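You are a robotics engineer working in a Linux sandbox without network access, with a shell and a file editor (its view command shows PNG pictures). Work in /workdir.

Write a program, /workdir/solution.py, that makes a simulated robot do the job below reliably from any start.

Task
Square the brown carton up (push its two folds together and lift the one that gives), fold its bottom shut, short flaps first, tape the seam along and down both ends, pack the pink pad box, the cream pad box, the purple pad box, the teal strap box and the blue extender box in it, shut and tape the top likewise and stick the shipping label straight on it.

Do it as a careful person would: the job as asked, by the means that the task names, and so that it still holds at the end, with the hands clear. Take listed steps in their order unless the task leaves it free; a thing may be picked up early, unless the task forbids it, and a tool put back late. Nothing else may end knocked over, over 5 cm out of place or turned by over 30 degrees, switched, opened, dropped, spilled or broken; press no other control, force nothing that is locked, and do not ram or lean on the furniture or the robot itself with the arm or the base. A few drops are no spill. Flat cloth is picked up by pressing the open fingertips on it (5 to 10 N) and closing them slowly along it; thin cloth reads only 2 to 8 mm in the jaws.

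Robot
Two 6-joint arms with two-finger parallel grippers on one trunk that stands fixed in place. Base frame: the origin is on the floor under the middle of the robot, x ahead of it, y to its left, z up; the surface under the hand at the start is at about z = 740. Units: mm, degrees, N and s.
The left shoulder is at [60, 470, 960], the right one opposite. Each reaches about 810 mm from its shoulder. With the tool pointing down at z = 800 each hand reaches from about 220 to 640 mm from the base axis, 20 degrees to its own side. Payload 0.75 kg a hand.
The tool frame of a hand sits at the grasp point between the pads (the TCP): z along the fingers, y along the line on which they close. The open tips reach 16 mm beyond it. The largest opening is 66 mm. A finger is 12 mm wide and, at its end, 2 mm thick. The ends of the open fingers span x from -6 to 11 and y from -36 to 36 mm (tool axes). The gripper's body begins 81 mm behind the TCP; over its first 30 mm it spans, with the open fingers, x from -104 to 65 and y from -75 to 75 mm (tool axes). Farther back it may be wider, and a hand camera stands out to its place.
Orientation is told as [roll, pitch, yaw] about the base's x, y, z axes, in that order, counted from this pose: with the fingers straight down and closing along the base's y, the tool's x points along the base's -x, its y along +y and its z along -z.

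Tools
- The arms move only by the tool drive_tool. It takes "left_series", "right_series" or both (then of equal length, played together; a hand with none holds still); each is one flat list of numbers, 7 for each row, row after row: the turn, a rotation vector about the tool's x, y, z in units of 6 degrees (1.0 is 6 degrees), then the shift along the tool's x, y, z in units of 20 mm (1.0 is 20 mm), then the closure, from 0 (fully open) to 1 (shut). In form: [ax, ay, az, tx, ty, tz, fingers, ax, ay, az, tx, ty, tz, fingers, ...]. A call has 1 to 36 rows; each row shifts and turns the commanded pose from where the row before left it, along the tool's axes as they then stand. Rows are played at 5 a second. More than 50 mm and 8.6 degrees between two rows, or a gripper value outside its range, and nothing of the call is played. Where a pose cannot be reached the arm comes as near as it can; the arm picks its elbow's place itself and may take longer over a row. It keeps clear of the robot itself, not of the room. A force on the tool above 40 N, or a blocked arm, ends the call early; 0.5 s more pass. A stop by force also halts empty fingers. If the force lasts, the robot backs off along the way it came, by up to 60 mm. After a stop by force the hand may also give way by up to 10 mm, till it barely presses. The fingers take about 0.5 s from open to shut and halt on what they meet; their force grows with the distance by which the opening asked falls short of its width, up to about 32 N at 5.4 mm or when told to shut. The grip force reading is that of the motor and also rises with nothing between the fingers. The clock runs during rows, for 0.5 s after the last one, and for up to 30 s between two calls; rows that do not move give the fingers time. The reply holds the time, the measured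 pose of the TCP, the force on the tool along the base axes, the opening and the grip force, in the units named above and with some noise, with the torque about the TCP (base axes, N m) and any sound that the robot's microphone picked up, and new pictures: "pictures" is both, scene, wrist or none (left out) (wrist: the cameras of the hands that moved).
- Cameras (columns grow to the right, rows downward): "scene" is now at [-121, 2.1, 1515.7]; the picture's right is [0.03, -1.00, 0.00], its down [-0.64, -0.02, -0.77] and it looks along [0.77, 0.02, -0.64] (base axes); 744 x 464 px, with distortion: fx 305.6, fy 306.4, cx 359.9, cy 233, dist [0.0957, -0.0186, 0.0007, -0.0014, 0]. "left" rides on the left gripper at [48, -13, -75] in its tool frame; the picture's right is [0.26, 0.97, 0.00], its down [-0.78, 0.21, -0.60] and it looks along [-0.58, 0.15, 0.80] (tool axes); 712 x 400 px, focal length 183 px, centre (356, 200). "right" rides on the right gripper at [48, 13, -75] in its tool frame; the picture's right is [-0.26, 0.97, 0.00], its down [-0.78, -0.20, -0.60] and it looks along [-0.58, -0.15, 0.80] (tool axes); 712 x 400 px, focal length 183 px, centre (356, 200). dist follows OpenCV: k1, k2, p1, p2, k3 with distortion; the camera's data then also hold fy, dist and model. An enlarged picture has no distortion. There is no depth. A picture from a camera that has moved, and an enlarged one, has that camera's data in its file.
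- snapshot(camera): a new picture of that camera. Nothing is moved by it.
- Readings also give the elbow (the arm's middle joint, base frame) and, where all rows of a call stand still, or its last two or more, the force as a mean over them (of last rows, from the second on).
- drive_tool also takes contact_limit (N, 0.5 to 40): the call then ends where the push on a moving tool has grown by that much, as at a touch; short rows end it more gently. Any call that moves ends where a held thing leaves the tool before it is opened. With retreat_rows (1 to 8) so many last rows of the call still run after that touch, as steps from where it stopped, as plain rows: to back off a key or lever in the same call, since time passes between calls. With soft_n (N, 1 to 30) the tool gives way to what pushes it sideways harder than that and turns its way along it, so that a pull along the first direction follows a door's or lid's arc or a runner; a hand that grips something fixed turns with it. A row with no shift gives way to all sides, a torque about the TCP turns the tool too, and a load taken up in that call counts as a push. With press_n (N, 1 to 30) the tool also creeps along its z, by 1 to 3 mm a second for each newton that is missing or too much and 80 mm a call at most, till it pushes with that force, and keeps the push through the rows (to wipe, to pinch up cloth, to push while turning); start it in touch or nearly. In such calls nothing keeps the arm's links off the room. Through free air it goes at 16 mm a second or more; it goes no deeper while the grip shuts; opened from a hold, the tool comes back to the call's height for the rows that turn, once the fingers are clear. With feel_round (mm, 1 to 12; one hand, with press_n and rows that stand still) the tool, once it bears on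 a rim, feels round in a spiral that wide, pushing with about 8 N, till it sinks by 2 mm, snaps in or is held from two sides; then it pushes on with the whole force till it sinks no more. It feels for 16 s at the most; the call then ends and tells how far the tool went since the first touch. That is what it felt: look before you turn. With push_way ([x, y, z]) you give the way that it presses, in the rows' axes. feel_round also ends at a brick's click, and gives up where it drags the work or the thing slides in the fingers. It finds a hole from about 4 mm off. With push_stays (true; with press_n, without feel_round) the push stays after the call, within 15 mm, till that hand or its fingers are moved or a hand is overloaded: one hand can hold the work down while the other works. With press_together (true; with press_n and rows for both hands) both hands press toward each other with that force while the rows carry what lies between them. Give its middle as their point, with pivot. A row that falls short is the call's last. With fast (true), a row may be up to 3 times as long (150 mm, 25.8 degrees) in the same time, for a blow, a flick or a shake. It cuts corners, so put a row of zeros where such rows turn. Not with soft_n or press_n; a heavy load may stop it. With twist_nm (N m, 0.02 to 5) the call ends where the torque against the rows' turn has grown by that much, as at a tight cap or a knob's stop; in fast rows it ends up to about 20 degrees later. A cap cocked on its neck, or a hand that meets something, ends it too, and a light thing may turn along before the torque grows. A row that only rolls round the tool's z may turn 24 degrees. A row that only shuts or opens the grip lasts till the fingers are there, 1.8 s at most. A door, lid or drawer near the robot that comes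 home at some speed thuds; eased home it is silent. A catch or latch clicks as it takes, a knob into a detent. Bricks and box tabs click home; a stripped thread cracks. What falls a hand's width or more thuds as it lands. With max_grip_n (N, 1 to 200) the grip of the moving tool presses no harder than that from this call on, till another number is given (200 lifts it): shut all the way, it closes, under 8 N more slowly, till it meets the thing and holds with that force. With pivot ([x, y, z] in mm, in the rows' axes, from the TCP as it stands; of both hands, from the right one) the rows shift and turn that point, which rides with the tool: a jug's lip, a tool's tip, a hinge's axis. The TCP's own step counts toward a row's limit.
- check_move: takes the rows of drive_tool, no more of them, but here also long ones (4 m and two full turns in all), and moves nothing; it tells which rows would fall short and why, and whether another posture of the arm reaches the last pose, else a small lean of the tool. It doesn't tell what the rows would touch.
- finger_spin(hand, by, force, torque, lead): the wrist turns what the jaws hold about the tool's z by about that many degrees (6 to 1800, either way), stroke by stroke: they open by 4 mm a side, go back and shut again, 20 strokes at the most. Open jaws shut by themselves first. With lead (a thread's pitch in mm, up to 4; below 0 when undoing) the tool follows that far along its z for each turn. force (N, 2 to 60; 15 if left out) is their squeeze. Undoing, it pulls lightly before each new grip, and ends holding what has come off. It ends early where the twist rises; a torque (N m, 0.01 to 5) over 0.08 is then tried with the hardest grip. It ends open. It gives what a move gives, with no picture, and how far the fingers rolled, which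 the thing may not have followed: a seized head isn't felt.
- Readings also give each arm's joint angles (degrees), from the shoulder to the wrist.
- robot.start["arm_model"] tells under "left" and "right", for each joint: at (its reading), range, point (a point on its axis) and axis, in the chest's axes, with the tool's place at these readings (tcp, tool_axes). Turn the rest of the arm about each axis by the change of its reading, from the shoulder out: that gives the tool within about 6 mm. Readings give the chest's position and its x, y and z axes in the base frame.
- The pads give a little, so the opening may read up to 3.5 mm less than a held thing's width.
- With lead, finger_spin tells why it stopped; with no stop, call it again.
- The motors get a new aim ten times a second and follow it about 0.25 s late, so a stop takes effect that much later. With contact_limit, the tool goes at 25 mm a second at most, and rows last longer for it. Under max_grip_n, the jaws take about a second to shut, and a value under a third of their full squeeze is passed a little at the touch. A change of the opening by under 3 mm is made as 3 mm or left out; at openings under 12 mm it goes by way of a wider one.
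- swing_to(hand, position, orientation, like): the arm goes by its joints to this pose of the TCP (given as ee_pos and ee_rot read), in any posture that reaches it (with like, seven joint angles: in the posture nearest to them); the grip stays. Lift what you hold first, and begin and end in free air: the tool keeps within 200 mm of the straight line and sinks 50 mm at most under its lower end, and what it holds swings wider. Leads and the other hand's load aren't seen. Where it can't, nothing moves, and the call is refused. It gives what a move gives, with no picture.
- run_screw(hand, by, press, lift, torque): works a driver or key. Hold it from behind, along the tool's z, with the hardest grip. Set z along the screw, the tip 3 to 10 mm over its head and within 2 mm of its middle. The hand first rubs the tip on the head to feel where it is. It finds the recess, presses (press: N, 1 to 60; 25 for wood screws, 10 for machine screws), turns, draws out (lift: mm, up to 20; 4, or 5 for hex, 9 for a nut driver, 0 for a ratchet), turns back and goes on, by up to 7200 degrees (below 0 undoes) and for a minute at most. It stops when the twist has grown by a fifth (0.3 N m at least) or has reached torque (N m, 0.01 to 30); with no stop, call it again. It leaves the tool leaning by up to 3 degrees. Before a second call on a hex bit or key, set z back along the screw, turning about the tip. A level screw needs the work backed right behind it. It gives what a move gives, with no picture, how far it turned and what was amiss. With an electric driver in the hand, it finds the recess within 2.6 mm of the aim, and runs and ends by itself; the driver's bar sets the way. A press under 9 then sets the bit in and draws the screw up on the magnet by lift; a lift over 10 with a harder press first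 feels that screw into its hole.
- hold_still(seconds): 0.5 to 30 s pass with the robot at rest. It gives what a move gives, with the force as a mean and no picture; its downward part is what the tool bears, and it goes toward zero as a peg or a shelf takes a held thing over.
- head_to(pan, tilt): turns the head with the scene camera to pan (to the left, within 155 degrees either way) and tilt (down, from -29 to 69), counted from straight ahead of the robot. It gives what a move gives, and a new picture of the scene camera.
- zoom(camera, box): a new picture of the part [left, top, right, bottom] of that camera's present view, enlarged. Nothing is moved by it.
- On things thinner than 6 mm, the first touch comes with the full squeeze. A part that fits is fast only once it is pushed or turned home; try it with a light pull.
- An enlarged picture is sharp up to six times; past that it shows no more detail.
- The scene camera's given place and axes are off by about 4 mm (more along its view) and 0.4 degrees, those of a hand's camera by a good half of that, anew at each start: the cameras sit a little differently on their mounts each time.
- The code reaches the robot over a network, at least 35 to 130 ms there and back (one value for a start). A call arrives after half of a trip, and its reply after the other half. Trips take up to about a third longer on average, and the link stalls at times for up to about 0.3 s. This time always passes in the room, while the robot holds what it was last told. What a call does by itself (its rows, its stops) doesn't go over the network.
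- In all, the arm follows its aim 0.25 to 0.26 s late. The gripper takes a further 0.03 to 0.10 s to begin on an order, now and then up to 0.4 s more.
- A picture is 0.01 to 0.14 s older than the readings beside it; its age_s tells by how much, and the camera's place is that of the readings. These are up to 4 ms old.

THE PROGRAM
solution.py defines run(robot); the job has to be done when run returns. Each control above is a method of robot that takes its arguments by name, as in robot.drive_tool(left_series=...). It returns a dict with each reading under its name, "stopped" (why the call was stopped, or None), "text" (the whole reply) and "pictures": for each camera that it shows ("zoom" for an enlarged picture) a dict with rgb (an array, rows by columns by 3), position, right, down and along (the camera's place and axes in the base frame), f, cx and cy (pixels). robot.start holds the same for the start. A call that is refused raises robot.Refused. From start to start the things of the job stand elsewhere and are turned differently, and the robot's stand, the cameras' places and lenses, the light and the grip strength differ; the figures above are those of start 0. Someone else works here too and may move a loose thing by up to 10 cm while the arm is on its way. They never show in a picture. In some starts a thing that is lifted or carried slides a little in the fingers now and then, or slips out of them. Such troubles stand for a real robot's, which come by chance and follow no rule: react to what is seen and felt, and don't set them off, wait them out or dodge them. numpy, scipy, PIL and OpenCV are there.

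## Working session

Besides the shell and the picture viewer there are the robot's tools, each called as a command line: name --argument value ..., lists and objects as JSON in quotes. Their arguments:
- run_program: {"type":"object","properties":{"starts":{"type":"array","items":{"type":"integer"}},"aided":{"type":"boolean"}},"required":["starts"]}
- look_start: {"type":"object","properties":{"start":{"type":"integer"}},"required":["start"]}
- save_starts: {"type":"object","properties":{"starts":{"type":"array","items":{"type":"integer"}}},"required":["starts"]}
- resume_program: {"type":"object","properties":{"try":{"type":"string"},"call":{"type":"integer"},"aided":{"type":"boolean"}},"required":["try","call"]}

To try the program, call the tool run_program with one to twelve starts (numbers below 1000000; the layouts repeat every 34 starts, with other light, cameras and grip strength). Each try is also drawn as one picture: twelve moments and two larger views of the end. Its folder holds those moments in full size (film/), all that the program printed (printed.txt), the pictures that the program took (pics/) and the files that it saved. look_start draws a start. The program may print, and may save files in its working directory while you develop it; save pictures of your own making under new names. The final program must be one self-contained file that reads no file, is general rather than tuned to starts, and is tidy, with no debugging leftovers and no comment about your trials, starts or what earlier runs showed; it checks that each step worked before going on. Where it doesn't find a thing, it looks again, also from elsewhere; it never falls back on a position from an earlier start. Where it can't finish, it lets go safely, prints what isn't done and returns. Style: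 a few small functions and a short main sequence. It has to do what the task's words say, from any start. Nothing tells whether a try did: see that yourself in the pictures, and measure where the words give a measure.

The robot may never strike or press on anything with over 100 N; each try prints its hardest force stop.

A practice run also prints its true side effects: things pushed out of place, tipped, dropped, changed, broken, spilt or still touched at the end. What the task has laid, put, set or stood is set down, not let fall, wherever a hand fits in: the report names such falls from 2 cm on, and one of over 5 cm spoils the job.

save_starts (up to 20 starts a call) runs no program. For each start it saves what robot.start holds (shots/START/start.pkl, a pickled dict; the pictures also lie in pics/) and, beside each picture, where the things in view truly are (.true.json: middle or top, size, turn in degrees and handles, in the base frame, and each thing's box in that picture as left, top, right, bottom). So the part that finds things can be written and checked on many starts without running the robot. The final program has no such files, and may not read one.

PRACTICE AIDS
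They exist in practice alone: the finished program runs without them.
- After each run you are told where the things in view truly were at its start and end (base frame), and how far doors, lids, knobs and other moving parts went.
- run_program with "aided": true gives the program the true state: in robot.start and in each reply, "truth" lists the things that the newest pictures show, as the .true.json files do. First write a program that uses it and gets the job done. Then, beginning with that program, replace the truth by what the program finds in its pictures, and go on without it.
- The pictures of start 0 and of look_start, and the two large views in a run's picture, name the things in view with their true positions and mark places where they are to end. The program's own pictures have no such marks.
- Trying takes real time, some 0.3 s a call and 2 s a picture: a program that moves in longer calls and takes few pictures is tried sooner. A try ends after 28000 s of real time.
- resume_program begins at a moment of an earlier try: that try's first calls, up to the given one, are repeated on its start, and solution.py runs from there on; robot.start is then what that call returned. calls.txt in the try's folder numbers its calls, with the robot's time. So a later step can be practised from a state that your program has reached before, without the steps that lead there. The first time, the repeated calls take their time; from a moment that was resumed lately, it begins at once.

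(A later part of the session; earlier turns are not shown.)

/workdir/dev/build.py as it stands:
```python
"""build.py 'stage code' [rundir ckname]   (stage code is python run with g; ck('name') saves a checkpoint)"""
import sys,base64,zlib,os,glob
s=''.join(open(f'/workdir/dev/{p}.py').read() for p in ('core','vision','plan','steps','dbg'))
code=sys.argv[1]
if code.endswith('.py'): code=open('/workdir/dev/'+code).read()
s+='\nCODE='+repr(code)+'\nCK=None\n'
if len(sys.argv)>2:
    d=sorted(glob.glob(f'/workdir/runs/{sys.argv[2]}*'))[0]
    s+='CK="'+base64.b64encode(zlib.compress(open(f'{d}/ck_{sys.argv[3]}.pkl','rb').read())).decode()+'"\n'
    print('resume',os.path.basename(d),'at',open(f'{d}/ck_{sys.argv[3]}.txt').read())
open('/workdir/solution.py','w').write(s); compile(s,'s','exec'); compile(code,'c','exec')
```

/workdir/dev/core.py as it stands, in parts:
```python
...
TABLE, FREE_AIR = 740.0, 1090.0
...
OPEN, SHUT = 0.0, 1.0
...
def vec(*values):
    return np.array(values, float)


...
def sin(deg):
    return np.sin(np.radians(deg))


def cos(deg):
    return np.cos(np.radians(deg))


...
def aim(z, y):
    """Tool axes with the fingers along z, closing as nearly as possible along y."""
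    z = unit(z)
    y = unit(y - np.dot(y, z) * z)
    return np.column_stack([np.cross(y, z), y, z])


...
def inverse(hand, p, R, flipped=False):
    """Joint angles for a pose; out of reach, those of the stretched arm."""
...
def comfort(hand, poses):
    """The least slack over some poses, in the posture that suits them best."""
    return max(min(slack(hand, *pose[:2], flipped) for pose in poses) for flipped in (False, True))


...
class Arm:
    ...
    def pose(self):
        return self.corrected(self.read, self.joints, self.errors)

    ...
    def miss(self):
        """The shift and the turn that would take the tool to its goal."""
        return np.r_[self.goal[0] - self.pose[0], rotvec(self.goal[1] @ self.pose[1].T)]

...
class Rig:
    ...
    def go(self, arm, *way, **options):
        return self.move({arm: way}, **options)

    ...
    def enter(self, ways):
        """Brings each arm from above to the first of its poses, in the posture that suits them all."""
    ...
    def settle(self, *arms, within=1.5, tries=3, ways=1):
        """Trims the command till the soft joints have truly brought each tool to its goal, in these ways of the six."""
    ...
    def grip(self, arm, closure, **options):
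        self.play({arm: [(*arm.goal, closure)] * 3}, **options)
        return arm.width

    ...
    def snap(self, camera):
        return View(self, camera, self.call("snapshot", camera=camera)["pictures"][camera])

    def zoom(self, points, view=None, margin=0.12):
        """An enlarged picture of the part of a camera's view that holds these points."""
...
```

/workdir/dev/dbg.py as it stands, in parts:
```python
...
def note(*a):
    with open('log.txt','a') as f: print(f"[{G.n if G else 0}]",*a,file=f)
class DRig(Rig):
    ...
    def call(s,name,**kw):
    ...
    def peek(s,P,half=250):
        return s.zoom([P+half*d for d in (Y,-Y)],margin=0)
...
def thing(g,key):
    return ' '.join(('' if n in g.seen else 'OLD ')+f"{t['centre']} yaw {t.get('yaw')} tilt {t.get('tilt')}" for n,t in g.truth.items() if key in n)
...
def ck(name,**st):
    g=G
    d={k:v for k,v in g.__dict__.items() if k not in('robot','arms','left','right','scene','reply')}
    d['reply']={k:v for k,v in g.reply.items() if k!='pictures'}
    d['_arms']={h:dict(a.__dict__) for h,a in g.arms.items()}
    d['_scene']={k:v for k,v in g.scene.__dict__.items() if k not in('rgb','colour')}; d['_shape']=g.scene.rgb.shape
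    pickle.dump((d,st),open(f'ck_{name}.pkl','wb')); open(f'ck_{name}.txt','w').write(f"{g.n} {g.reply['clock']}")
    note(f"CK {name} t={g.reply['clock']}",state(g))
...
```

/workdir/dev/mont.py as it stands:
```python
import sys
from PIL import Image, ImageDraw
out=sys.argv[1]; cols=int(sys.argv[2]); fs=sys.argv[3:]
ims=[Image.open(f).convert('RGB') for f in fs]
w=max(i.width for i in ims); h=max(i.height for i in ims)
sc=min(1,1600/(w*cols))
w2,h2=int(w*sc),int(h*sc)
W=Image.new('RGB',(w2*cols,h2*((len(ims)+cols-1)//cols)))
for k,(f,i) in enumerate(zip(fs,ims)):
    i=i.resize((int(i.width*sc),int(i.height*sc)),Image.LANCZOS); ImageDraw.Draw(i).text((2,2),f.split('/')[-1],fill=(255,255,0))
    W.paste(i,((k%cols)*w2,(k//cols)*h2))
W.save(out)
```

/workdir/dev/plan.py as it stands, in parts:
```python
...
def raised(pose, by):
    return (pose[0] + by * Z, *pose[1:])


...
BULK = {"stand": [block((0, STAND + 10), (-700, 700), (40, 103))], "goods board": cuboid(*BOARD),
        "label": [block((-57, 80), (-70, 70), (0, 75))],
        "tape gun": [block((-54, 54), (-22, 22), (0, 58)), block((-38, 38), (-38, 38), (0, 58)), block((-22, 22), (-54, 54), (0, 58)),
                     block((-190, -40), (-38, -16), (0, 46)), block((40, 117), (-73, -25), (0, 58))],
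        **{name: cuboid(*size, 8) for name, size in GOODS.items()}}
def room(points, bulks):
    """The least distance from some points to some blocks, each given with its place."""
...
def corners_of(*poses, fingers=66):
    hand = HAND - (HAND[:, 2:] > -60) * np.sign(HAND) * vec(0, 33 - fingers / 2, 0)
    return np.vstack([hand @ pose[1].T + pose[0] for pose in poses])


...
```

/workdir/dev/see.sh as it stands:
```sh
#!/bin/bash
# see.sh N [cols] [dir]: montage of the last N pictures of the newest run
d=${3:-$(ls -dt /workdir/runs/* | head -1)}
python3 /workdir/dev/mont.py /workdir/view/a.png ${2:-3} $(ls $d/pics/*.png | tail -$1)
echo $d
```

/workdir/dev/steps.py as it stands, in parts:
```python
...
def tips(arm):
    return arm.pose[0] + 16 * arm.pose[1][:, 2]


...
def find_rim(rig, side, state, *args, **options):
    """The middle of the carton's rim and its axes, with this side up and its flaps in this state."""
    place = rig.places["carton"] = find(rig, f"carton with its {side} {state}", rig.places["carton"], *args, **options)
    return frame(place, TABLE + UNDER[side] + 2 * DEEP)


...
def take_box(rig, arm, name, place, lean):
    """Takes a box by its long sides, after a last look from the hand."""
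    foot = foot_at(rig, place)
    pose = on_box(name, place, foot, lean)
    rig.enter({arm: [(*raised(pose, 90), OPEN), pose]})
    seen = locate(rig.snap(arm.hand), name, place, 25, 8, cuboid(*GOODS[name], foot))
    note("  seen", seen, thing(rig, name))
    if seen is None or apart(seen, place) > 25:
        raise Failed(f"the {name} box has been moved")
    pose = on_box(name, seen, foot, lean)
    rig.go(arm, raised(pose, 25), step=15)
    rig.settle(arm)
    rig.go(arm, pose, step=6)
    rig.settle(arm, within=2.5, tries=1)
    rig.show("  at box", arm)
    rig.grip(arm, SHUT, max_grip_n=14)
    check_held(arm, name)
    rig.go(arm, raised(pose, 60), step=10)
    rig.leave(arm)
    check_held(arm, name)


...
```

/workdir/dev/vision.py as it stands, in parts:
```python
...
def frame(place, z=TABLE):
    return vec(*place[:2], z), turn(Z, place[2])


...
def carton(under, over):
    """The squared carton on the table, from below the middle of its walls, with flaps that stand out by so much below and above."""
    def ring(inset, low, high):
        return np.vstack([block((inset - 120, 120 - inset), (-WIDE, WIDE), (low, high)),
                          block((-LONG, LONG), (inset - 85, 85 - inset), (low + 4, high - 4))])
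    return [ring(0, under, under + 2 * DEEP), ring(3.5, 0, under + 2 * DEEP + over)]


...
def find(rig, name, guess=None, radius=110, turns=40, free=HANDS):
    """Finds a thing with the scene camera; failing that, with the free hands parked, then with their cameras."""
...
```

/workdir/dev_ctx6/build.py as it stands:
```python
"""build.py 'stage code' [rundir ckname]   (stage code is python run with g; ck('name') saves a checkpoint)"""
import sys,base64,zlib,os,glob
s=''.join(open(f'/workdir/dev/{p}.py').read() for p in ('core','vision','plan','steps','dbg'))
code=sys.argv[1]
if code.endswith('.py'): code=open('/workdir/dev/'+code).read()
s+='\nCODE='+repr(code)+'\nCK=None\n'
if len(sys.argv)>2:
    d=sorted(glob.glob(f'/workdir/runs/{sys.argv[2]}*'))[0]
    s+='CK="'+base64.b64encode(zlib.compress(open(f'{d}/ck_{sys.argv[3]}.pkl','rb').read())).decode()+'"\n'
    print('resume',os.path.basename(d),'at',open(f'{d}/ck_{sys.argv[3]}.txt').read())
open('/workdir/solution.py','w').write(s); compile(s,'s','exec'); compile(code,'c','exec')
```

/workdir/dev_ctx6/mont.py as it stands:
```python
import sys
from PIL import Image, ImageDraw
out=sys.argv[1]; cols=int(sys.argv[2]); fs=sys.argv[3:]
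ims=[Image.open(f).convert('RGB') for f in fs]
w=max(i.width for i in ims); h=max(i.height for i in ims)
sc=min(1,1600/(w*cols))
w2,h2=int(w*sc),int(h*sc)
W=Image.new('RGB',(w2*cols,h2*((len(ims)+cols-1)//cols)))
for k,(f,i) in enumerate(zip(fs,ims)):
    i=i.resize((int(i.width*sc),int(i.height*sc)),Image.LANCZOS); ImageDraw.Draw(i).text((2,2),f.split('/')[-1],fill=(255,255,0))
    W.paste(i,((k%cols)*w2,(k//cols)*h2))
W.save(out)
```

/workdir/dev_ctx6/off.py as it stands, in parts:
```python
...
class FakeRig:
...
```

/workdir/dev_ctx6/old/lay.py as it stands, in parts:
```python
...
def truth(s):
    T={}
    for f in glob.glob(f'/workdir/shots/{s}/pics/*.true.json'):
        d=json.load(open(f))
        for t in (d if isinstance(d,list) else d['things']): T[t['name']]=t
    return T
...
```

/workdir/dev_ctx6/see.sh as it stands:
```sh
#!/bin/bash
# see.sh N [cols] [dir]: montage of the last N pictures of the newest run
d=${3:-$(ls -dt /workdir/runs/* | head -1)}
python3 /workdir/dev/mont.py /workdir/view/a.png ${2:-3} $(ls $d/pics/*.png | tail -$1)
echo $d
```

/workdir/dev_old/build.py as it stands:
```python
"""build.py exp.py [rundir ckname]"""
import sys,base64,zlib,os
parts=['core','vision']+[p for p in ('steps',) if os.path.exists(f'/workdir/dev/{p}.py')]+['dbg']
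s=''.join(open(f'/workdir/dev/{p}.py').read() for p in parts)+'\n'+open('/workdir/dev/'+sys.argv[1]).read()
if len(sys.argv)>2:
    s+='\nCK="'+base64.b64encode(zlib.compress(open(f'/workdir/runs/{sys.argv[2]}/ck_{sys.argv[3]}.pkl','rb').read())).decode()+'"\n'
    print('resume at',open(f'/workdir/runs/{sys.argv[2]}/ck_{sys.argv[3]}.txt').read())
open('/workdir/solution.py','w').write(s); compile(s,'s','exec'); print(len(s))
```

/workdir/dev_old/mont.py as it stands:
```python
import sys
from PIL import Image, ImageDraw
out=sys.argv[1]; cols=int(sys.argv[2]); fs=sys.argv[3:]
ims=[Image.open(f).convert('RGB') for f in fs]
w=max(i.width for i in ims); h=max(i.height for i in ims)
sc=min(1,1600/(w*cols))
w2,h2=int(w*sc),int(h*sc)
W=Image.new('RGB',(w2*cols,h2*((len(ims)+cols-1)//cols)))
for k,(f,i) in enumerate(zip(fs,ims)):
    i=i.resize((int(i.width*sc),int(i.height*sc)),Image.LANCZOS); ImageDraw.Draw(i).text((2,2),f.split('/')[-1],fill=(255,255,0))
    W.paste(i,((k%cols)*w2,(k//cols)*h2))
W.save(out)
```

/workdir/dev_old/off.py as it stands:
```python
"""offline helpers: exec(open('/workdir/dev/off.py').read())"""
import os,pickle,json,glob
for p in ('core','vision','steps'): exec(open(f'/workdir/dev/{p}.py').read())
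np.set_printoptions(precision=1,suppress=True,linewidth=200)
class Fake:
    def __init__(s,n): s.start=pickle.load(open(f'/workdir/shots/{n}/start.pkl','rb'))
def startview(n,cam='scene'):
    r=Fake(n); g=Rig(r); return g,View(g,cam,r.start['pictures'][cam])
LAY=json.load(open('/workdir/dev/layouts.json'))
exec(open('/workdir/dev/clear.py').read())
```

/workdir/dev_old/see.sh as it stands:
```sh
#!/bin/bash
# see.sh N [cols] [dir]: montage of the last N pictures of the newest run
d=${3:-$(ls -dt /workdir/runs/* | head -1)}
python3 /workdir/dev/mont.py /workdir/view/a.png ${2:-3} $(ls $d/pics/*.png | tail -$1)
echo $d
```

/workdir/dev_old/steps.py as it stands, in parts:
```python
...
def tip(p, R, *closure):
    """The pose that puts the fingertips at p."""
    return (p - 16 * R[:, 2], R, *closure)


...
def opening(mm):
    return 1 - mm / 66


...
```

View /workdir/view/a.png

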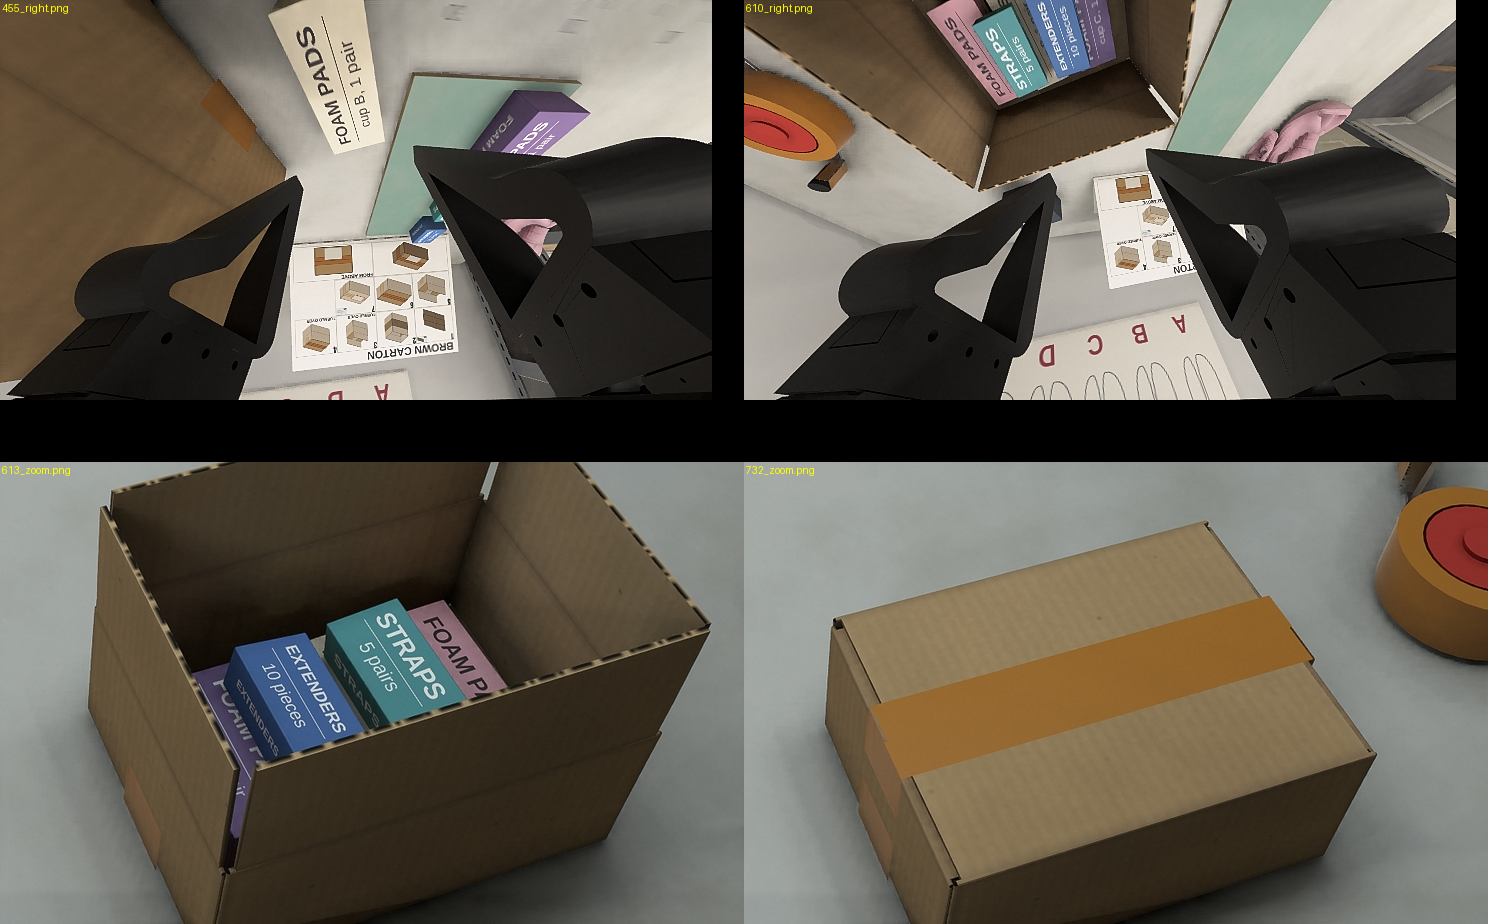

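```bash
cd /workdir && python3 - <<'E'
p='dev/steps.py'; s=open(p).read()
s=s.replace("rig.enter({arm: [(*raised(pose, 90), OPEN), pose]})","rig.enter({arm: [(pose[0] - 105 * pose[1][:, 2], pose[1], OPEN), pose]})")
open(p,'w').write(s)
E
cat > dev/x6.py <<'E'
A=g.right; L=g.left
lab=find(g,'label'); note(lab,g.truth['shipping label'])
def at(place,z,along,tilt,roll=1,*c):
    m,R=frame(place,z); return tip(m+R@vec(along,0,0),R@aim(vec(cos(tilt),0,-sin(tilt)),roll*Z),*c)
Zl=TABLE+75; m=frame(lab,Zl)[0]
def look(tag): note(tag,thing(g,'label'),A.width,A.miss[:3]); g.peek(tips(A),110); note('   ',thing(g,'label'))
for roll in (1,-1): note(roll,*[inverse('right',*at(lab,Zl,-37,25,roll),f).round() for f in (0,1)],*[inverse('right',*at(g.places['carton']+180*Z,848,-37,25,roll),f).round() for f in (0,1)])
g.enter({A:[at(lab,Zl,-90,25,1,opening(30)),at(lab,Zl,-37,25)]}); g.settle(A); v=g.snap('right'); g.zoom([m+60*d for d in (X,-X,Y,-Y,-Z)],v)
g.go(A,at(lab,Zl,-37,25),step=6); g.settle(A); look('at'); ck('at')
g.grip(A,SHUT); look('shut'); g.snap('right')
g.go(A,at(lab,Zl,-70,25),step=4); look('pull')
g.go(A,at(lab,Zl+5,-140,25),step=4); look('pull2')
g.go(A,at(lab,Zl+90,-150,25),step=8); look('up'); g.snap('right'); ck('got')
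E
python3 dev/build.py x6.py 068 taped2
```

```text
resume 068_start5 at 672 1048.4
```

resume_program --try "068_start5" --call 672 --aided true

```text
start 5: the program ran to its end; ended at 1078 s after 26 calls; force stops 0; side effects: order label is still touched; picture: runs/069_start5/film.png
truly, at the start (base frame, mm): brown carton middle [427.0, -69.0, 742.0], turned -77.0 degrees; pink pad box middle [396.0, 121.0, 767.0], turned -177.0 degrees; brown carton inside top [383.0, -79.0, 828.0], turned -77.0 degrees; cream pad box middle [541.0, 123.0, 767.0], turned 178.0 degrees; purple pad box middle [350.0, 206.0, 767.0], turned -179.0 degrees; teal strap box middle [473.0, 208.0, 764.0], turned -176.0 degrees; blue extender box middle [584.0, 210.0, 764.0], turned 177.0 degrees; shipping label middle [717.0, -289.0, 815.0], turned -70.0 degrees; goods board middle [465.0, 165.0, 744.0], turned 91.0 degrees; brown carton back bottom flap middle [372.0, -256.0, 752.0], turned to 0.0 degrees (shut 90.0, open 0.0); brown carton back wall middle [464.0, -235.0, 752.0], turned to 178.0 degrees (shut 90.0, open 0.0); brown carton front bottom flap middle [335.0, -90.0, 742.0], turned to 0.0 degrees (shut 90.0, open 0.0); brown carton left bottom flap middle [331.0, -55.0, 749.0], turned to 0.0 degrees (shut 90.0, open 0.0); brown carton left wall middle [419.0, -35.0, 749.0], turned to 2.0 degrees (shut 90.0, open 0.0); brown carton back top flap middle [555.0, -215.0, 752.0], turned to 0.0 degrees (shut 90.0, open 0.0); brown carton front top flap middle [518.0, -49.0, 742.0], turned to 0.0 degrees (shut 90.0, open 0.0)
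truly, at the end (base frame, mm): purple pad box middle [352.0, -130.0, 766.0], turned -161.0 degrees; teal strap box middle [385.0, -220.0, 800.0], turned -160.0 degrees; blue extender box middle [365.0, -163.0, 800.0], turned -161.0 degrees; shipping label middle [601.0, -331.0, 875.0], turned -69.0 degrees; brown carton right top flap middle [389.0, -270.0, 839.0], turned to 90.0 degrees (shut 90.0, open 0.0); red tape gun middle [479.0, -502.0, 769.0], turned 25.0 degrees; label feeder middle [741.0, -279.0, 777.0], turned -70.0 degrees; brown carton front top flap middle [405.0, -182.0, 843.0], turned to 90.3 degrees (shut 90.0, open 0.0); brown carton back top flap middle [322.0, -208.0, 843.0], turned to 90.2 degrees (shut 90.0, open 0.0); brown carton left top flap middle [338.0, -121.0, 839.0], turned to 90.0 degrees (shut 90.0, open 0.0); brown carton back wall middle [281.0, -222.0, 792.0], turned to 89.4 degrees (shut 90.0, open 0.0); brown carton left wall middle [325.0, -80.0, 792.0], turned to 90.6 degrees (shut 90.0, open 0.0)
truly, parts that move: brown carton back bottom flap turns from 90 (shut) to 0 (open) degrees: 0 at the start, 0 to 0 on the way, 0 at the end; brown carton back wall turns from 90 (shut) to 0 (open) degrees: 178 at the start, 89.2 to 178 on the way, 89.4 at the end; brown carton front bottom flap turns from 90 (shut) to 0 (open) degrees: 0 at the start, 0 to 90.1 on the way, 90 at the end; brown carton left bottom flap turns from 90 (shut) to 0 (open) degrees: 0 at the start, 0 to 89.8 on the way, 89.7 at the end; brown carton left wall turns from 90 (shut) to 0 (open) degrees: 2 at the start, 2 to 90.8 on the way, 90.6 at the end; brown carton back top flap turns from 90 (shut) to 0 (open) degrees: 0 at the start, 0 to 90.3 on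 the way, 90.2 at the end; brown carton front top flap turns from 90 (shut) to 0 (open) degrees: 0 at the start, 0 to 90.3 on the way, 90.3 at the end; brown carton right top flap turns from 90 (shut) to 0 (open) degrees: 0 at the start, 0 to 101.1 on the way, 90 at the end
```

```bash
cd /workdir; cut -c1-300 runs/069*/log.txt; dev/see.sh 9 3
```

```text
[673]   locate label scene [ 721.5 -294.6   19.8] score 0.81 match 0.93
[673] [ 721.5 -294.6   19.8] {'name': 'shipping label', 'centre': [717.0, -289.0, 815.0], 'size': [76.0, 114.0, 0.0], 'yaw': -70.0, 'tilt': 0, 'foot_top_z': [814.0, 816.0]}
[673] 1 [ 12.  45.  94. 163.  24. -78.] [ 12.  45.  94. -17. -24. 102.] [  7.  31. 114.  67.  75. -55.] [   7.   31.  114. -113.  -75.  125.]
[673] -1 [ 12.  45.  94. 163.  24. 102.] [ 12.  45.  94. -17. -24. -78.] [  7.  31. 114.  67.  75. 125.] [   7.   31.  114. -113.  -75.  -55.]
[687] at [717.0, -289.0, 815.0] yaw -70.0 tilt 0 [741.0, -279.0, 777.0] yaw -70.0 tilt 0 29.6 [ 0.6 -0.4  1.2]
[688]     [717.0, -289.0, 815.0] yaw -70.0 tilt 0 [741.0, -279.0, 777.0] yaw -70.0 tilt 0
[688] CK at t=1066.5 C [446.0, -169.0, 792.0] -72.0 tilt 90 back.t=90 front.b=90 front.t=90 left.t=90 right.b=90 right.t=90 right.wall=91
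[689] shut [719.0, -288.0, 823.0] yaw -69.0 tilt 0 [741.0, -279.0, 777.0] yaw -70.0 tilt 0 0.0 [-1.3 -1.5 -7.9]
[690]     [719.0, -288.0, 823.0] yaw -69.0 tilt 0 [741.0, -279.0, 777.0] yaw -70.0 tilt 0
[692] pull [681.0, -304.0, 821.0] yaw -69.0 tilt 35 [741.0, -279.0, 777.0] yaw -70.0 tilt 0 0.0 [1.2 2.4 5.2]
[693]     [680.0, -304.0, 821.0] yaw -69.0 tilt 35 [741.0, -279.0, 777.0] yaw -70.0 tilt 0
[694] pull2 [611.0, -329.0, 789.0] yaw -69.0 tilt 41 [741.0, -279.0, 777.0] yaw -70.0 tilt 0 0.0 [0.9 2.1 4.2]
[695]     [612.0, -329.0, 790.0] yaw -69.0 tilt 40 [741.0, -279.0, 777.0] yaw -70.0 tilt 0
[696] up [601.0, -331.0, 875.0] yaw -69.0 tilt 39 [741.0, -279.0, 777.0] yaw -70.0 tilt 0 0.0 [2.3 1.1 3.9]
[697]     [601.0, -331.0, 875.0] yaw -69.0 tilt 39 [741.0, -279.0, 777.0] yaw -70.0 tilt 0
[698] CK got t=1078.0 C [446.0, -169.0, 792.0] -72.0 tilt 90 back.t=90 front.b=90 front.t=90 left.t=90 right.b=90 right.t=90 right.wall=91
/workdir/runs/069_start5
```

View /workdir/view/a.png

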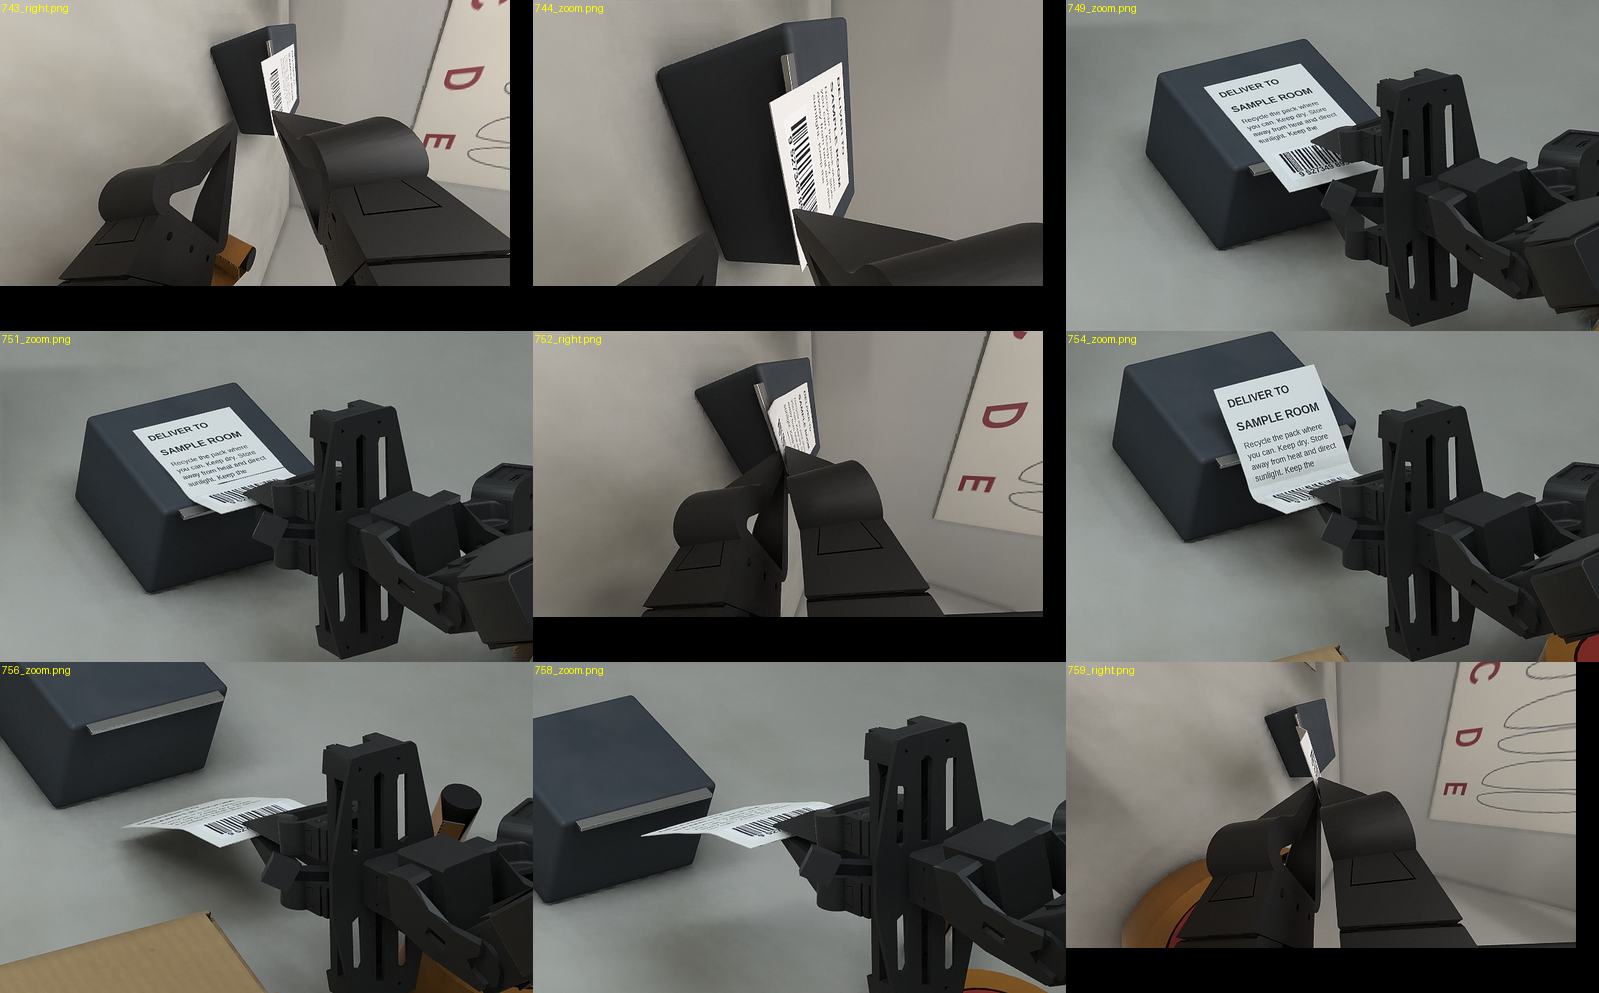

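```bash
cd /workdir && cat > dev/x6.py <<'E'
A=g.right; L=g.left
def at(place,z,along,tilt,roll=-1,*c):
    m,R=frame(place,z); return tip(m+R@vec(along,0,0),R@aim(vec(cos(tilt),0,-sin(tilt)),roll*Z),*c)
def look(tag): g.peek(top,170); note(tag,thing(g,'shipping'),A.width,A.miss[:3])
rim,R=find_rim(g,'top','shut',free=()); Zt=rim[2]+3.5
spot=g.places['carton']+R@vec(0,-44,180); top=frame(spot,Zt)[0]; note('spot',spot)
g.enter({A:[at(spot,Zt+90,-15,25,1),at(spot,Zt,-37,25,1)]}); g.settle(A); look('over'); ck('over',spot=spot,Zt=Zt,rim=rim,R=R)
g.go(A,at(spot,Zt+55,-15,25,1),step=5); look('touch')
g.go(A,at(spot,Zt+30,-29,25,1),step=5); look('half')
g.go(A,at(spot,Zt+4,-37,25,1),step=5); g.settle(A); look('down'); ck('down',spot=spot,Zt=Zt,rim=rim,R=R)
g.go(A,at(spot,Zt+9,-37,25,1,opening(12)),at(spot,Zt+9,-37,25,1),step=3); look('open')
g.go(A,at(spot,Zt+9,-80,25,1),step=4); look('back')
g.go(A,at(spot,Zt+60,-120,25,1),step=8); look('away')
g.call('hold_still',seconds=5); look('wait'); ck('laid',spot=spot,Zt=Zt,rim=rim,R=R)
E
python3 dev/build.py x6.py 069 got
```

```text
resume 069_start5 at 698 1078.0
```

resume_program --try "069_start5" --call 698 --aided true

```text
start 5: the program ran to its end; ended at 1112 s after 27 calls; force stops 0; side effects: none; picture: runs/070_start5/film.png
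truly, at the start (base frame, mm): brown carton middle [427.0, -69.0, 742.0], turned -77.0 degrees; pink pad box middle [396.0, 121.0, 767.0], turned -177.0 degrees; brown carton inside top [383.0, -79.0, 828.0], turned -77.0 degrees; cream pad box middle [541.0, 123.0, 767.0], turned 178.0 degrees; purple pad box middle [350.0, 206.0, 767.0], turned -179.0 degrees; teal strap box middle [473.0, 208.0, 764.0], turned -176.0 degrees; blue extender box middle [584.0, 210.0, 764.0], turned 177.0 degrees; shipping label middle [717.0, -289.0, 815.0], turned -70.0 degrees; goods board middle [465.0, 165.0, 744.0], turned 91.0 degrees; brown carton back bottom flap middle [372.0, -256.0, 752.0], turned to 0.0 degrees (shut 90.0, open 0.0); brown carton back wall middle [464.0, -235.0, 752.0], turned to 178.0 degrees (shut 90.0, open 0.0); brown carton front bottom flap middle [335.0, -90.0, 742.0], turned to 0.0 degrees (shut 90.0, open 0.0); brown carton left bottom flap middle [331.0, -55.0, 749.0], turned to 0.0 degrees (shut 90.0, open 0.0); brown carton left wall middle [419.0, -35.0, 749.0], turned to 2.0 degrees (shut 90.0, open 0.0); brown carton back top flap middle [555.0, -215.0, 752.0], turned to 0.0 degrees (shut 90.0, open 0.0); brown carton front top flap middle [518.0, -49.0, 742.0], turned to 0.0 degrees (shut 90.0, open 0.0)
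truly, at the end (base frame, mm): brown carton middle [446.0, -173.0, 792.0], turned -70.0 degrees; purple pad box middle [351.0, -135.0, 766.0], turned -160.0 degrees; shipping label middle [320.0, -213.0, 845.0], turned 21.0 degrees; brown carton right top flap middle [390.0, -275.0, 839.0], turned to 89.9 degrees (shut 90.0, open 0.0); brown carton right wall middle [404.0, -316.0, 792.0], turned to 90.6 degrees (shut 90.0, open 0.0); brown carton back top flap middle [322.0, -214.0, 843.0], turned to 90.1 degrees (shut 90.0, open 0.0); brown carton front top flap middle [405.0, -187.0, 843.0], turned to 90.2 degrees (shut 90.0, open 0.0); brown carton right bottom flap middle [390.0, -275.0, 745.0], turned to 89.7 degrees (shut 90.0, open 0.0); brown carton back wall middle [281.0, -229.0, 792.0], turned to 89.4 degrees (shut 90.0, open 0.0); brown carton left top flap middle [336.0, -127.0, 839.0], turned to 89.9 degrees (shut 90.0, open 0.0); red tape gun middle [479.0, -502.0, 769.0], turned 25.0 degrees; brown carton left wall middle [322.0, -86.0, 792.0], turned to 90.6 degrees (shut 90.0, open 0.0); label feeder middle [741.0, -279.0, 777.0], turned -70.0 degrees
truly, parts that move: brown carton back bottom flap turns from 90 (shut) to 0 (open) degrees: 0 at the start, 0 to 0 on the way, 0 at the end; brown carton back wall turns from 90 (shut) to 0 (open) degrees: 178 at the start, 89.4 to 178 on the way, 89.4 at the end; brown carton front bottom flap turns from 90 (shut) to 0 (open) degrees: 0 at the start, 0 to 0 on the way, 0 at the end; brown carton left bottom flap turns from 90 (shut) to 0 (open) degrees: 0 at the start, 0 to 0 on the way, 0 at the end; brown carton left wall turns from 90 (shut) to 0 (open) degrees: 2 at the start, 2 to 90.6 on the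 way, 90.6 at the end; brown carton back top flap turns from 90 (shut) to 0 (open) degrees: 0 at the start, 0 to 90.2 on the way, 90.1 at the end; brown carton front top flap turns from 90 (shut) to 0 (open) degrees: 0 at the start, 0 to 90.3 on the way, 90.2 at the end; brown carton right top flap turns from 90 (shut) to 0 (open) degrees: 90 at the start, 89.9 to 90 on the way, 89.9 at the end
```

```bash
cd /workdir; cut -c1-200 runs/070*/log.txt; dev/see.sh 8 3
```

```text
[699]   locate carton with its top shut scene [ 364.3 -197.2  -71.2] score 0.91 match 0.74
[699] spot [ 322.6 -211.3  108.8]
[708] over [315.0, -195.0, 910.0] yaw 20.0 tilt 40 0.0 [-0.2  0.7  1.2]
[708] CK over t=1090.0 C [446.0, -169.0, 792.0] -72.0 tilt 90 back.t=90 back.wall=89 front.t=90 left.t=90 left.wall=91 right.t=90 right.wall=91
[710] touch [316.0, -194.0, 877.0] yaw 20.0 tilt 38 0.0 [-1.9  0.  -0.1]
[712] half [319.0, -202.0, 865.0] yaw 20.0 tilt 21 0.0 [-2.3  1.2  0.2]
[717] down [320.0, -206.0, 853.0] yaw 20.0 tilt 3 0.0 [-1.2 -0.6 -1.8]
[717] CK down t=1099.1 C [446.0, -169.0, 792.0] -71.0 tilt 90 back.t=90 back.wall=89 front.t=90 left.t=90 left.wall=91 right.t=90 right.wall=91
[719] open [319.0, -209.0, 850.0] yaw 20.0 tilt 4 11.8 [0.8 0.9 3. ]
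[721] back [320.0, -213.0, 845.0] yaw 21.0 tilt 1 11.8 [-0.   0.9  3.2]
[723] away [320.0, -213.0, 845.0] yaw 21.0 tilt 1 12.2 [0.4 3.5 5.7]
[725] wait [320.0, -213.0, 845.0] yaw 21.0 tilt 1 12.2 [-0.6  4.6  4. ]
[725] CK laid t=1111.7 C [446.0, -173.0, 792.0] -70.0 tilt 90 back.t=90 back.wall=89 front.t=90 left.t=90 left.wall=91 right.t=90 right.wall=91
/workdir/runs/070_start5
```

View /workdir/view/a.png

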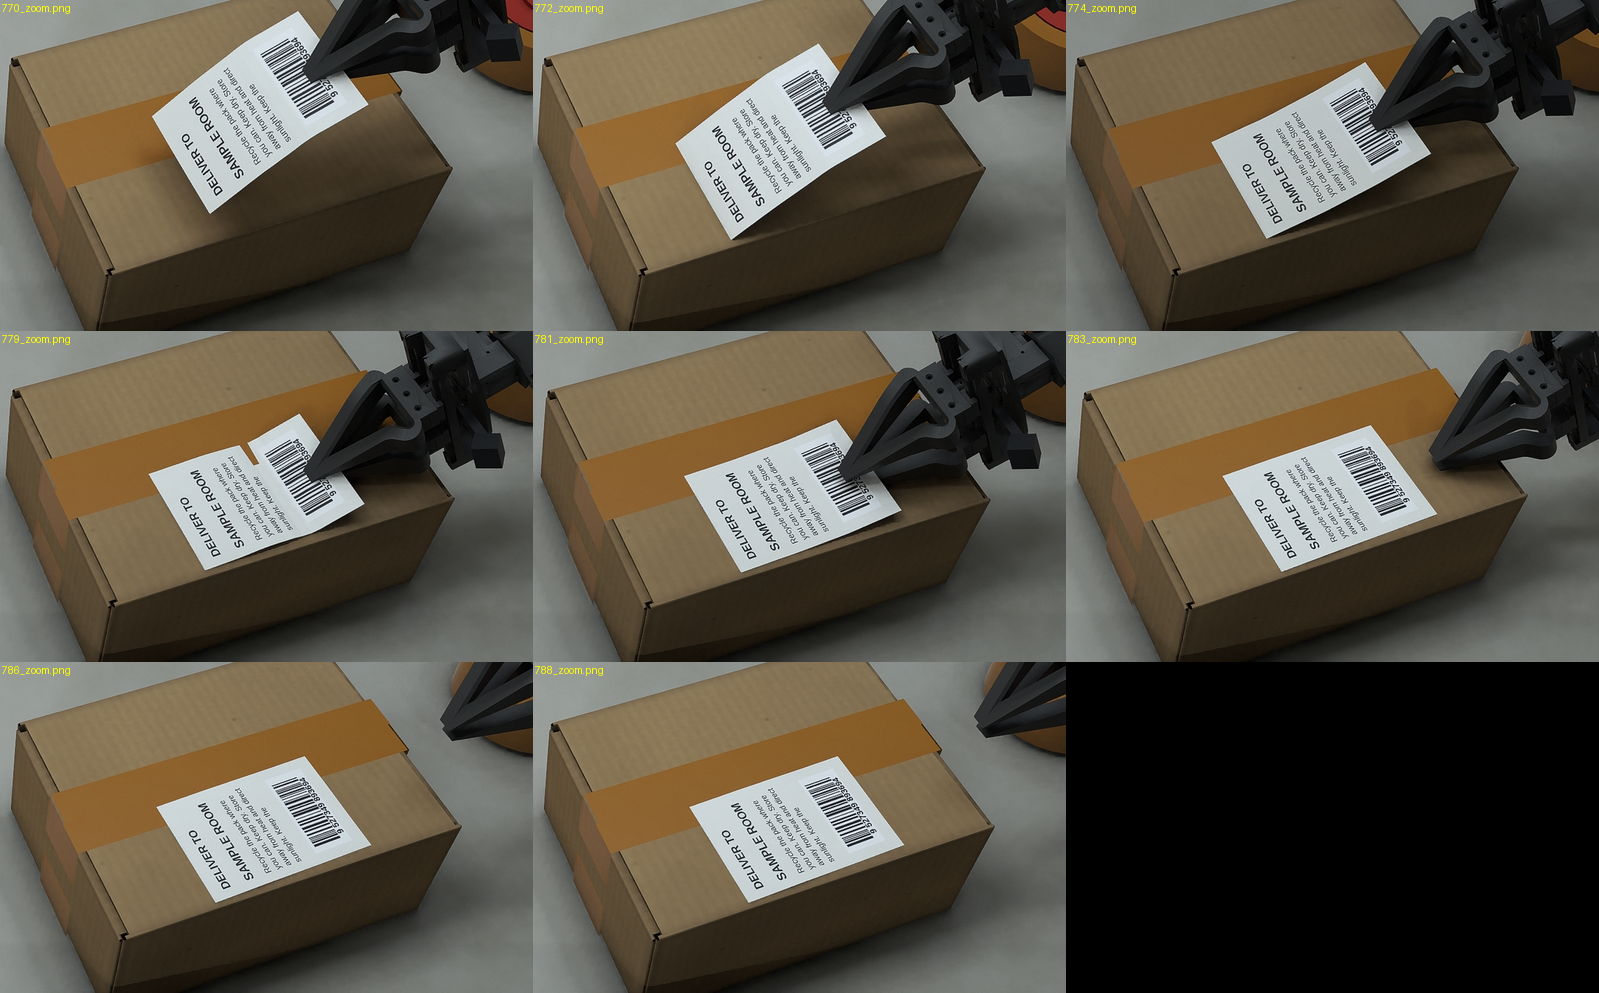

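```bash
cd /workdir; cat > dev/x6.py <<'E'
A=g.right; L=g.left
lab=find(g,'label')
def at(place,z,along,tilt,roll=1,*c):
    m,R=frame(place,z); return tip(m+R@vec(along,0,0),R@aim(vec(cos(tilt),0,-sin(tilt)),roll*Z),*c)
Zl=TABLE+75; m=frame(lab,Zl)[0]; T=62
def look(tag): g.peek(tips(A),110); note(tag,thing(g,'label'),A.width,A.miss[:3],A.force)
g.enter({A:[at(lab,Zl+30,-50,T,1,opening(36)),at(lab,Zl,-37,T)]}); g.settle(A)
g.go(A,at(lab,Zl+2,-50,T),step=6); g.settle(A); look('at')
g.go(A,at(lab,Zl+4,-40,T,1,opening(20)),at(lab,Zl+6,-34,T,1,opening(8)),step=2); look('bent')
g.go(A,at(lab,Zl+8,-32,T,1,SHUT),step=2); g.grip(A,SHUT); look('shut')
g.go(A,at(lab,Zl+25,-45,T),step=4); look('pull')
g.go(A,at(lab,Zl+60,-70,40),step=4); look('pull2')
g.go(A,at(lab,Zl+130,-110,25),step=8); look('up')
E
python3 dev/build.py x6.py 068 taped2
cat > /tmp/lb.py <<'E'
exec(open('/workdir/dev/off.py').read())
import re
note=lambda *a:None
P={int(l.split()[0]):vec(*map(float,re.findall(r'\[([^\]]*)\]',l)[1].split())) for l in open('/tmp/p0').readlines()+open('/tmp/p1').readlines()}
for n in range(34):
    g=FakeRig(n); lab=g.places['label']; m,R=frame(lab,TABLE+75); o=''
    for T in (25,35,45,55,62,70):
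        poses=[tip(m+R@vec(a,0,up),R@aim(vec(cos(T),0,-sin(T)),Z)) for a,up in((-62,0),(-37,0))]
        o+=f" {min(room(corners_of(*poses,fingers=36),[(carton(3.5,3.5),P[n]+vec(-4,0,0)),(BULK['tape gun'],g.places['tape gun'])]),99):.0f}/{comfort('right',poses):.0f}"
    print(n,lab.round(),o)
E
python3 /tmp/lb.py | sed 's/\.//g; s/  */ /g; s/\[ /[/g' | paste - -
```

```text
resume 068_start5 at 672 1048.4
0 [717 -228 -25] 27/7 48/9 71/8 86/3 97/-8 99/-8	1 [678 -259 -13] -21/23 -22/25 -5/26 3/25 18/22 34/18
2 [582 -370 -7] -26/39 -25/27 -17/15 3/12 13/18 24/27	3 [682 -334 -5] -0/29 1/18 3/13 12/20 22/29 37/25
4 [688 -292 -15] 5/23 14/26 17/26 33/25 44/23 57/19	5 [717 -289 20] 37/20 44/4 52/3 61/19 73/22 84/16
6 [654 -275 0] -7/30 -8/19 -0/14 14/19 23/28 38/27	7 [661 -323 5] -23/29 -23/14 -17/4 0/12 10/23 22/30
8 [662 -172 6] 5/24 7/19 11/18 30/24 41/22 56/16	9 [685 -223 -4] -23/23 -23/24 -5/24 3/23 18/20 34/15
10 [704 -375 0] 12/25 18/10 26/4 34/16 39/27 50/23	11 [680 -203 -14] -5/17 0/19 3/20 22/18 31/15 46/8
12 [685 -276 0] 5/27 16/16 18/14 33/22 44/26 58/21	13 [686 -273 18] 10/23 10/6 12/-3 30/15 41/27 55/22
14 [693 -231 -7] 8/21 27/23 30/23 44/21 57/18 70/12	15 [708 -387 -24] 5/23 12/25 15/26 32/25 44/22 58/18
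16 [607 -150 -38] -5/-2 1/2 3/5 15/6 24/5 39/-1	17 [697 -250 -3] 6/23 23/20 26/20 41/24 55/21 68/15
18 [665 -313 -8] 5/29 6/23 10/18 28/23 35/30 49/27	19 [729 -234 37] 4/20 25/15 40/18 60/17 75/12 90/-8
20 [716 -280 -5] 14/23 36/19 40/20 53/22 67/19 81/12	21 [702 -352 -24] 15/22 34/24 37/25 48/24 59/22 70/17
22 [718 -292 8] 17/20 31/6 43/5 55/20 70/21 84/15	23 [727 -264 -12] 5/18 17/19 20/19 35/16 45/11 58/-8
24 [644 -183 21] -42/24 -25/8 -17/1 3/15 17/26 32/23	25 [719 -289 3] 23/22 34/10 50/10 62/22 76/20 90/14
26 [672 -327 19] 29/28 32/11 43/1 58/12 61/23 68/28	27 [685 -367 -8] -6/29 -6/18 -0/13 12/19 24/28 41/26
28 [654 -175 0] -39/23 -29/25 -17/24 0/24 10/22 19/17	29 [683 -275 -8] 5/25 6/24 10/23 29/27 38/24 53/20
30 [714 -300 25] 19/22 31/9 49/8 68/20 82/22 92/17	31 [695 -305 4] -10/25 11/11 33/7 51/18 57/26 66/22
32 [698 -383 15] 21/26 32/10 48/3 66/14 80/26 96/25	33 [704 -325 0] 9/25 15/12 17/9 24/19 31/25 44/21
```

resume_program --try "068_start5" --call 672 --aided true

```text
start 5: the program ran to its end; ended at 1063 s after 12 calls; force stops 0; side effects: order label is still touched; picture: runs/071_start5/film.png
truly, at the start (base frame, mm): brown carton middle [427.0, -69.0, 742.0], turned -77.0 degrees; pink pad box middle [396.0, 121.0, 767.0], turned -177.0 degrees; brown carton inside top [383.0, -79.0, 828.0], turned -77.0 degrees; cream pad box middle [541.0, 123.0, 767.0], turned 178.0 degrees; purple pad box middle [350.0, 206.0, 767.0], turned -179.0 degrees; teal strap box middle [473.0, 208.0, 764.0], turned -176.0 degrees; blue extender box middle [584.0, 210.0, 764.0], turned 177.0 degrees; shipping label middle [717.0, -289.0, 815.0], turned -70.0 degrees; goods board middle [465.0, 165.0, 744.0], turned 91.0 degrees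; brown carton back bottom flap middle [372.0, -256.0, 752.0], turned to 0.0 degrees (shut 90.0, open 0.0); brown carton back wall middle [464.0, -235.0, 752.0], turned to 178.0 degrees (shut 90.0, open 0.0); brown carton front bottom flap middle [335.0, -90.0, 742.0], turned to 0.0 degrees (shut 90.0, open 0.0); brown carton left bottom flap middle [331.0, -55.0, 749.0], turned to 0.0 degrees (shut 90.0, open 0.0); brown carton left wall middle [419.0, -35.0, 749.0], turned to 2.0 degrees (shut 90.0, open 0.0); brown carton back top flap middle [555.0, -215.0, 752.0], turned to 0.0 degrees (shut 90.0, open 0.0); brown carton front top flap middle [518.0, -49.0, 742.0], turned to 0.0 degrees (shut 90.0, open 0.0)
truly, at the end (base frame, mm): shipping label middle [727.0, -285.0, 824.0], turned -69.0 degrees; label feeder middle [742.0, -279.0, 777.0], turned -70.0 degrees; red tape gun middle [479.0, -502.0, 769.0], turned 25.0 degrees; brown carton right top flap middle [389.0, -270.0, 839.0], turned to 90.0 degrees (shut 90.0, open 0.0); brown carton front top flap middle [405.0, -182.0, 843.0], turned to 90.3 degrees (shut 90.0, open 0.0); brown carton back top flap middle [322.0, -208.0, 843.0], turned to 90.2 degrees (shut 90.0, open 0.0); brown carton left top flap middle [338.0, -121.0, 839.0], turned to 90.0 degrees (shut 90.0, open 0.0); brown carton back wall middle [281.0, -222.0, 792.0], turned to 89.4 degrees (shut 90.0, open 0.0); carton leaflet middle [769.0, 108.0, 873.0], turned -87.0 degrees; brown carton left wall middle [325.0, -80.0, 792.0], turned to 90.6 degrees (shut 90.0, open 0.0)
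truly, parts that move: brown carton back bottom flap turns from 90 (shut) to 0 (open) degrees: 0 at the start, 0 to 0 on the way, 0 at the end; brown carton back wall turns from 90 (shut) to 0 (open) degrees: 178 at the start, 89.4 to 178 on the way, 89.4 at the end; brown carton front bottom flap turns from 90 (shut) to 0 (open) degrees: 0 at the start, 0 to 0 on the way, 0 at the end; brown carton left bottom flap turns from 90 (shut) to 0 (open) degrees: 0 at the start, 0 to 0 on the way, 0 at the end; brown carton left wall turns from 90 (shut) to 0 (open) degrees: 2 at the start, 2 to 90.6 on the way, 90.6 at the end; brown carton back top flap turns from 90 (shut) to 0 (open) degrees: 0 at the start, 0 to 90.2 on the way, 90.2 at the end; brown carton front top flap turns from 90 (shut) to 0 (open) degrees: 0 at the start, 0 to 90.3 on the way, 90.3 at the end; brown carton right top flap turns from 90 (shut) to 0 (open) degrees: 90 at the start, 90 to 90 on the way, 90 at the end
EXC Failed('a move was cut short: stopped in row 10 (right hand): the held thing left the tool; the commanded pose is now the measured one')
```

```bash
cd /workdir; cut -c1-200 runs/071*/log.txt; dev/see.sh 6 3
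```

```text
[673]   locate label scene [ 721.5 -294.6   19.8] score 0.81 match 0.93
[682] at [717.0, -289.0, 815.0] yaw -70.0 tilt 0 [741.0, -279.0, 777.0] yaw -70.0 tilt 0 35.5 [ 0.3 -0.6  0.1] [ 0.5 -0.1  4.1]
[683]   ! drive_tool ['stopped in row 10 (right hand): the held thing left the tool; the commanded pose is now the measured one']
[683] EXC  last):
  File "solution.py", line 1431, in run
    try: exec(CODE,env)
         ~~~~^^^^^^^^^^
  File "<string>", line 9, in <module>
  File "solution.py", line 274, in go
    return self.move({arm: way}, **options)
           ~~~~~~~~~^^^^^^^^^^^^^^^^^^^^^^^
  File "solution.py", line 271, in move
    return self.play({arm: path[1:] for arm, path in paths.items()}, **options)
           ~~~~~~~~~^^^^^^^^^^^^^^^^^^^^^^^^^^^^^^^^^^^^^^^^^^^^^^^^^^^^^^^^^^^
  File "solution.py", line 258, in play
    heard += self.drive(paths, "drive_tool", **series, **options)
             ~~~~~~~~~~^^^^^^^^^^^^^^^^^^^^^^^^^^^^^^^^^^^^^^^^^^
  File "solution.py", line 214, in drive
    raise Failed(f"a move was cut short: {reply['stopped'] or 'out of reach'}")
<run_path>.Failed: a move was cut short: stopped in row 10 (right hand): the held thing left the tool; the commanded pose is now the measured one

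[683] at exc L p[ 218.6  401.9 1099.5] e[-1.4  1.9 -0.5] er[0.2 0.1 0.1] F[2. 2. 0.] w23.7 R p[ 681.8 -310.9  839.1] e[0. 0. 0.] er[0. 0. 0.] F[-8. -2.  1.] w8.1
[683] C(old) [446.0, -169.0, 792.0] -72.0 tilt 90 back.t=90 back.wall=89 front.t=90 left.t=90 left.wall=91 right.t=90 right.wall=91
/workdir/runs/071_start5
```

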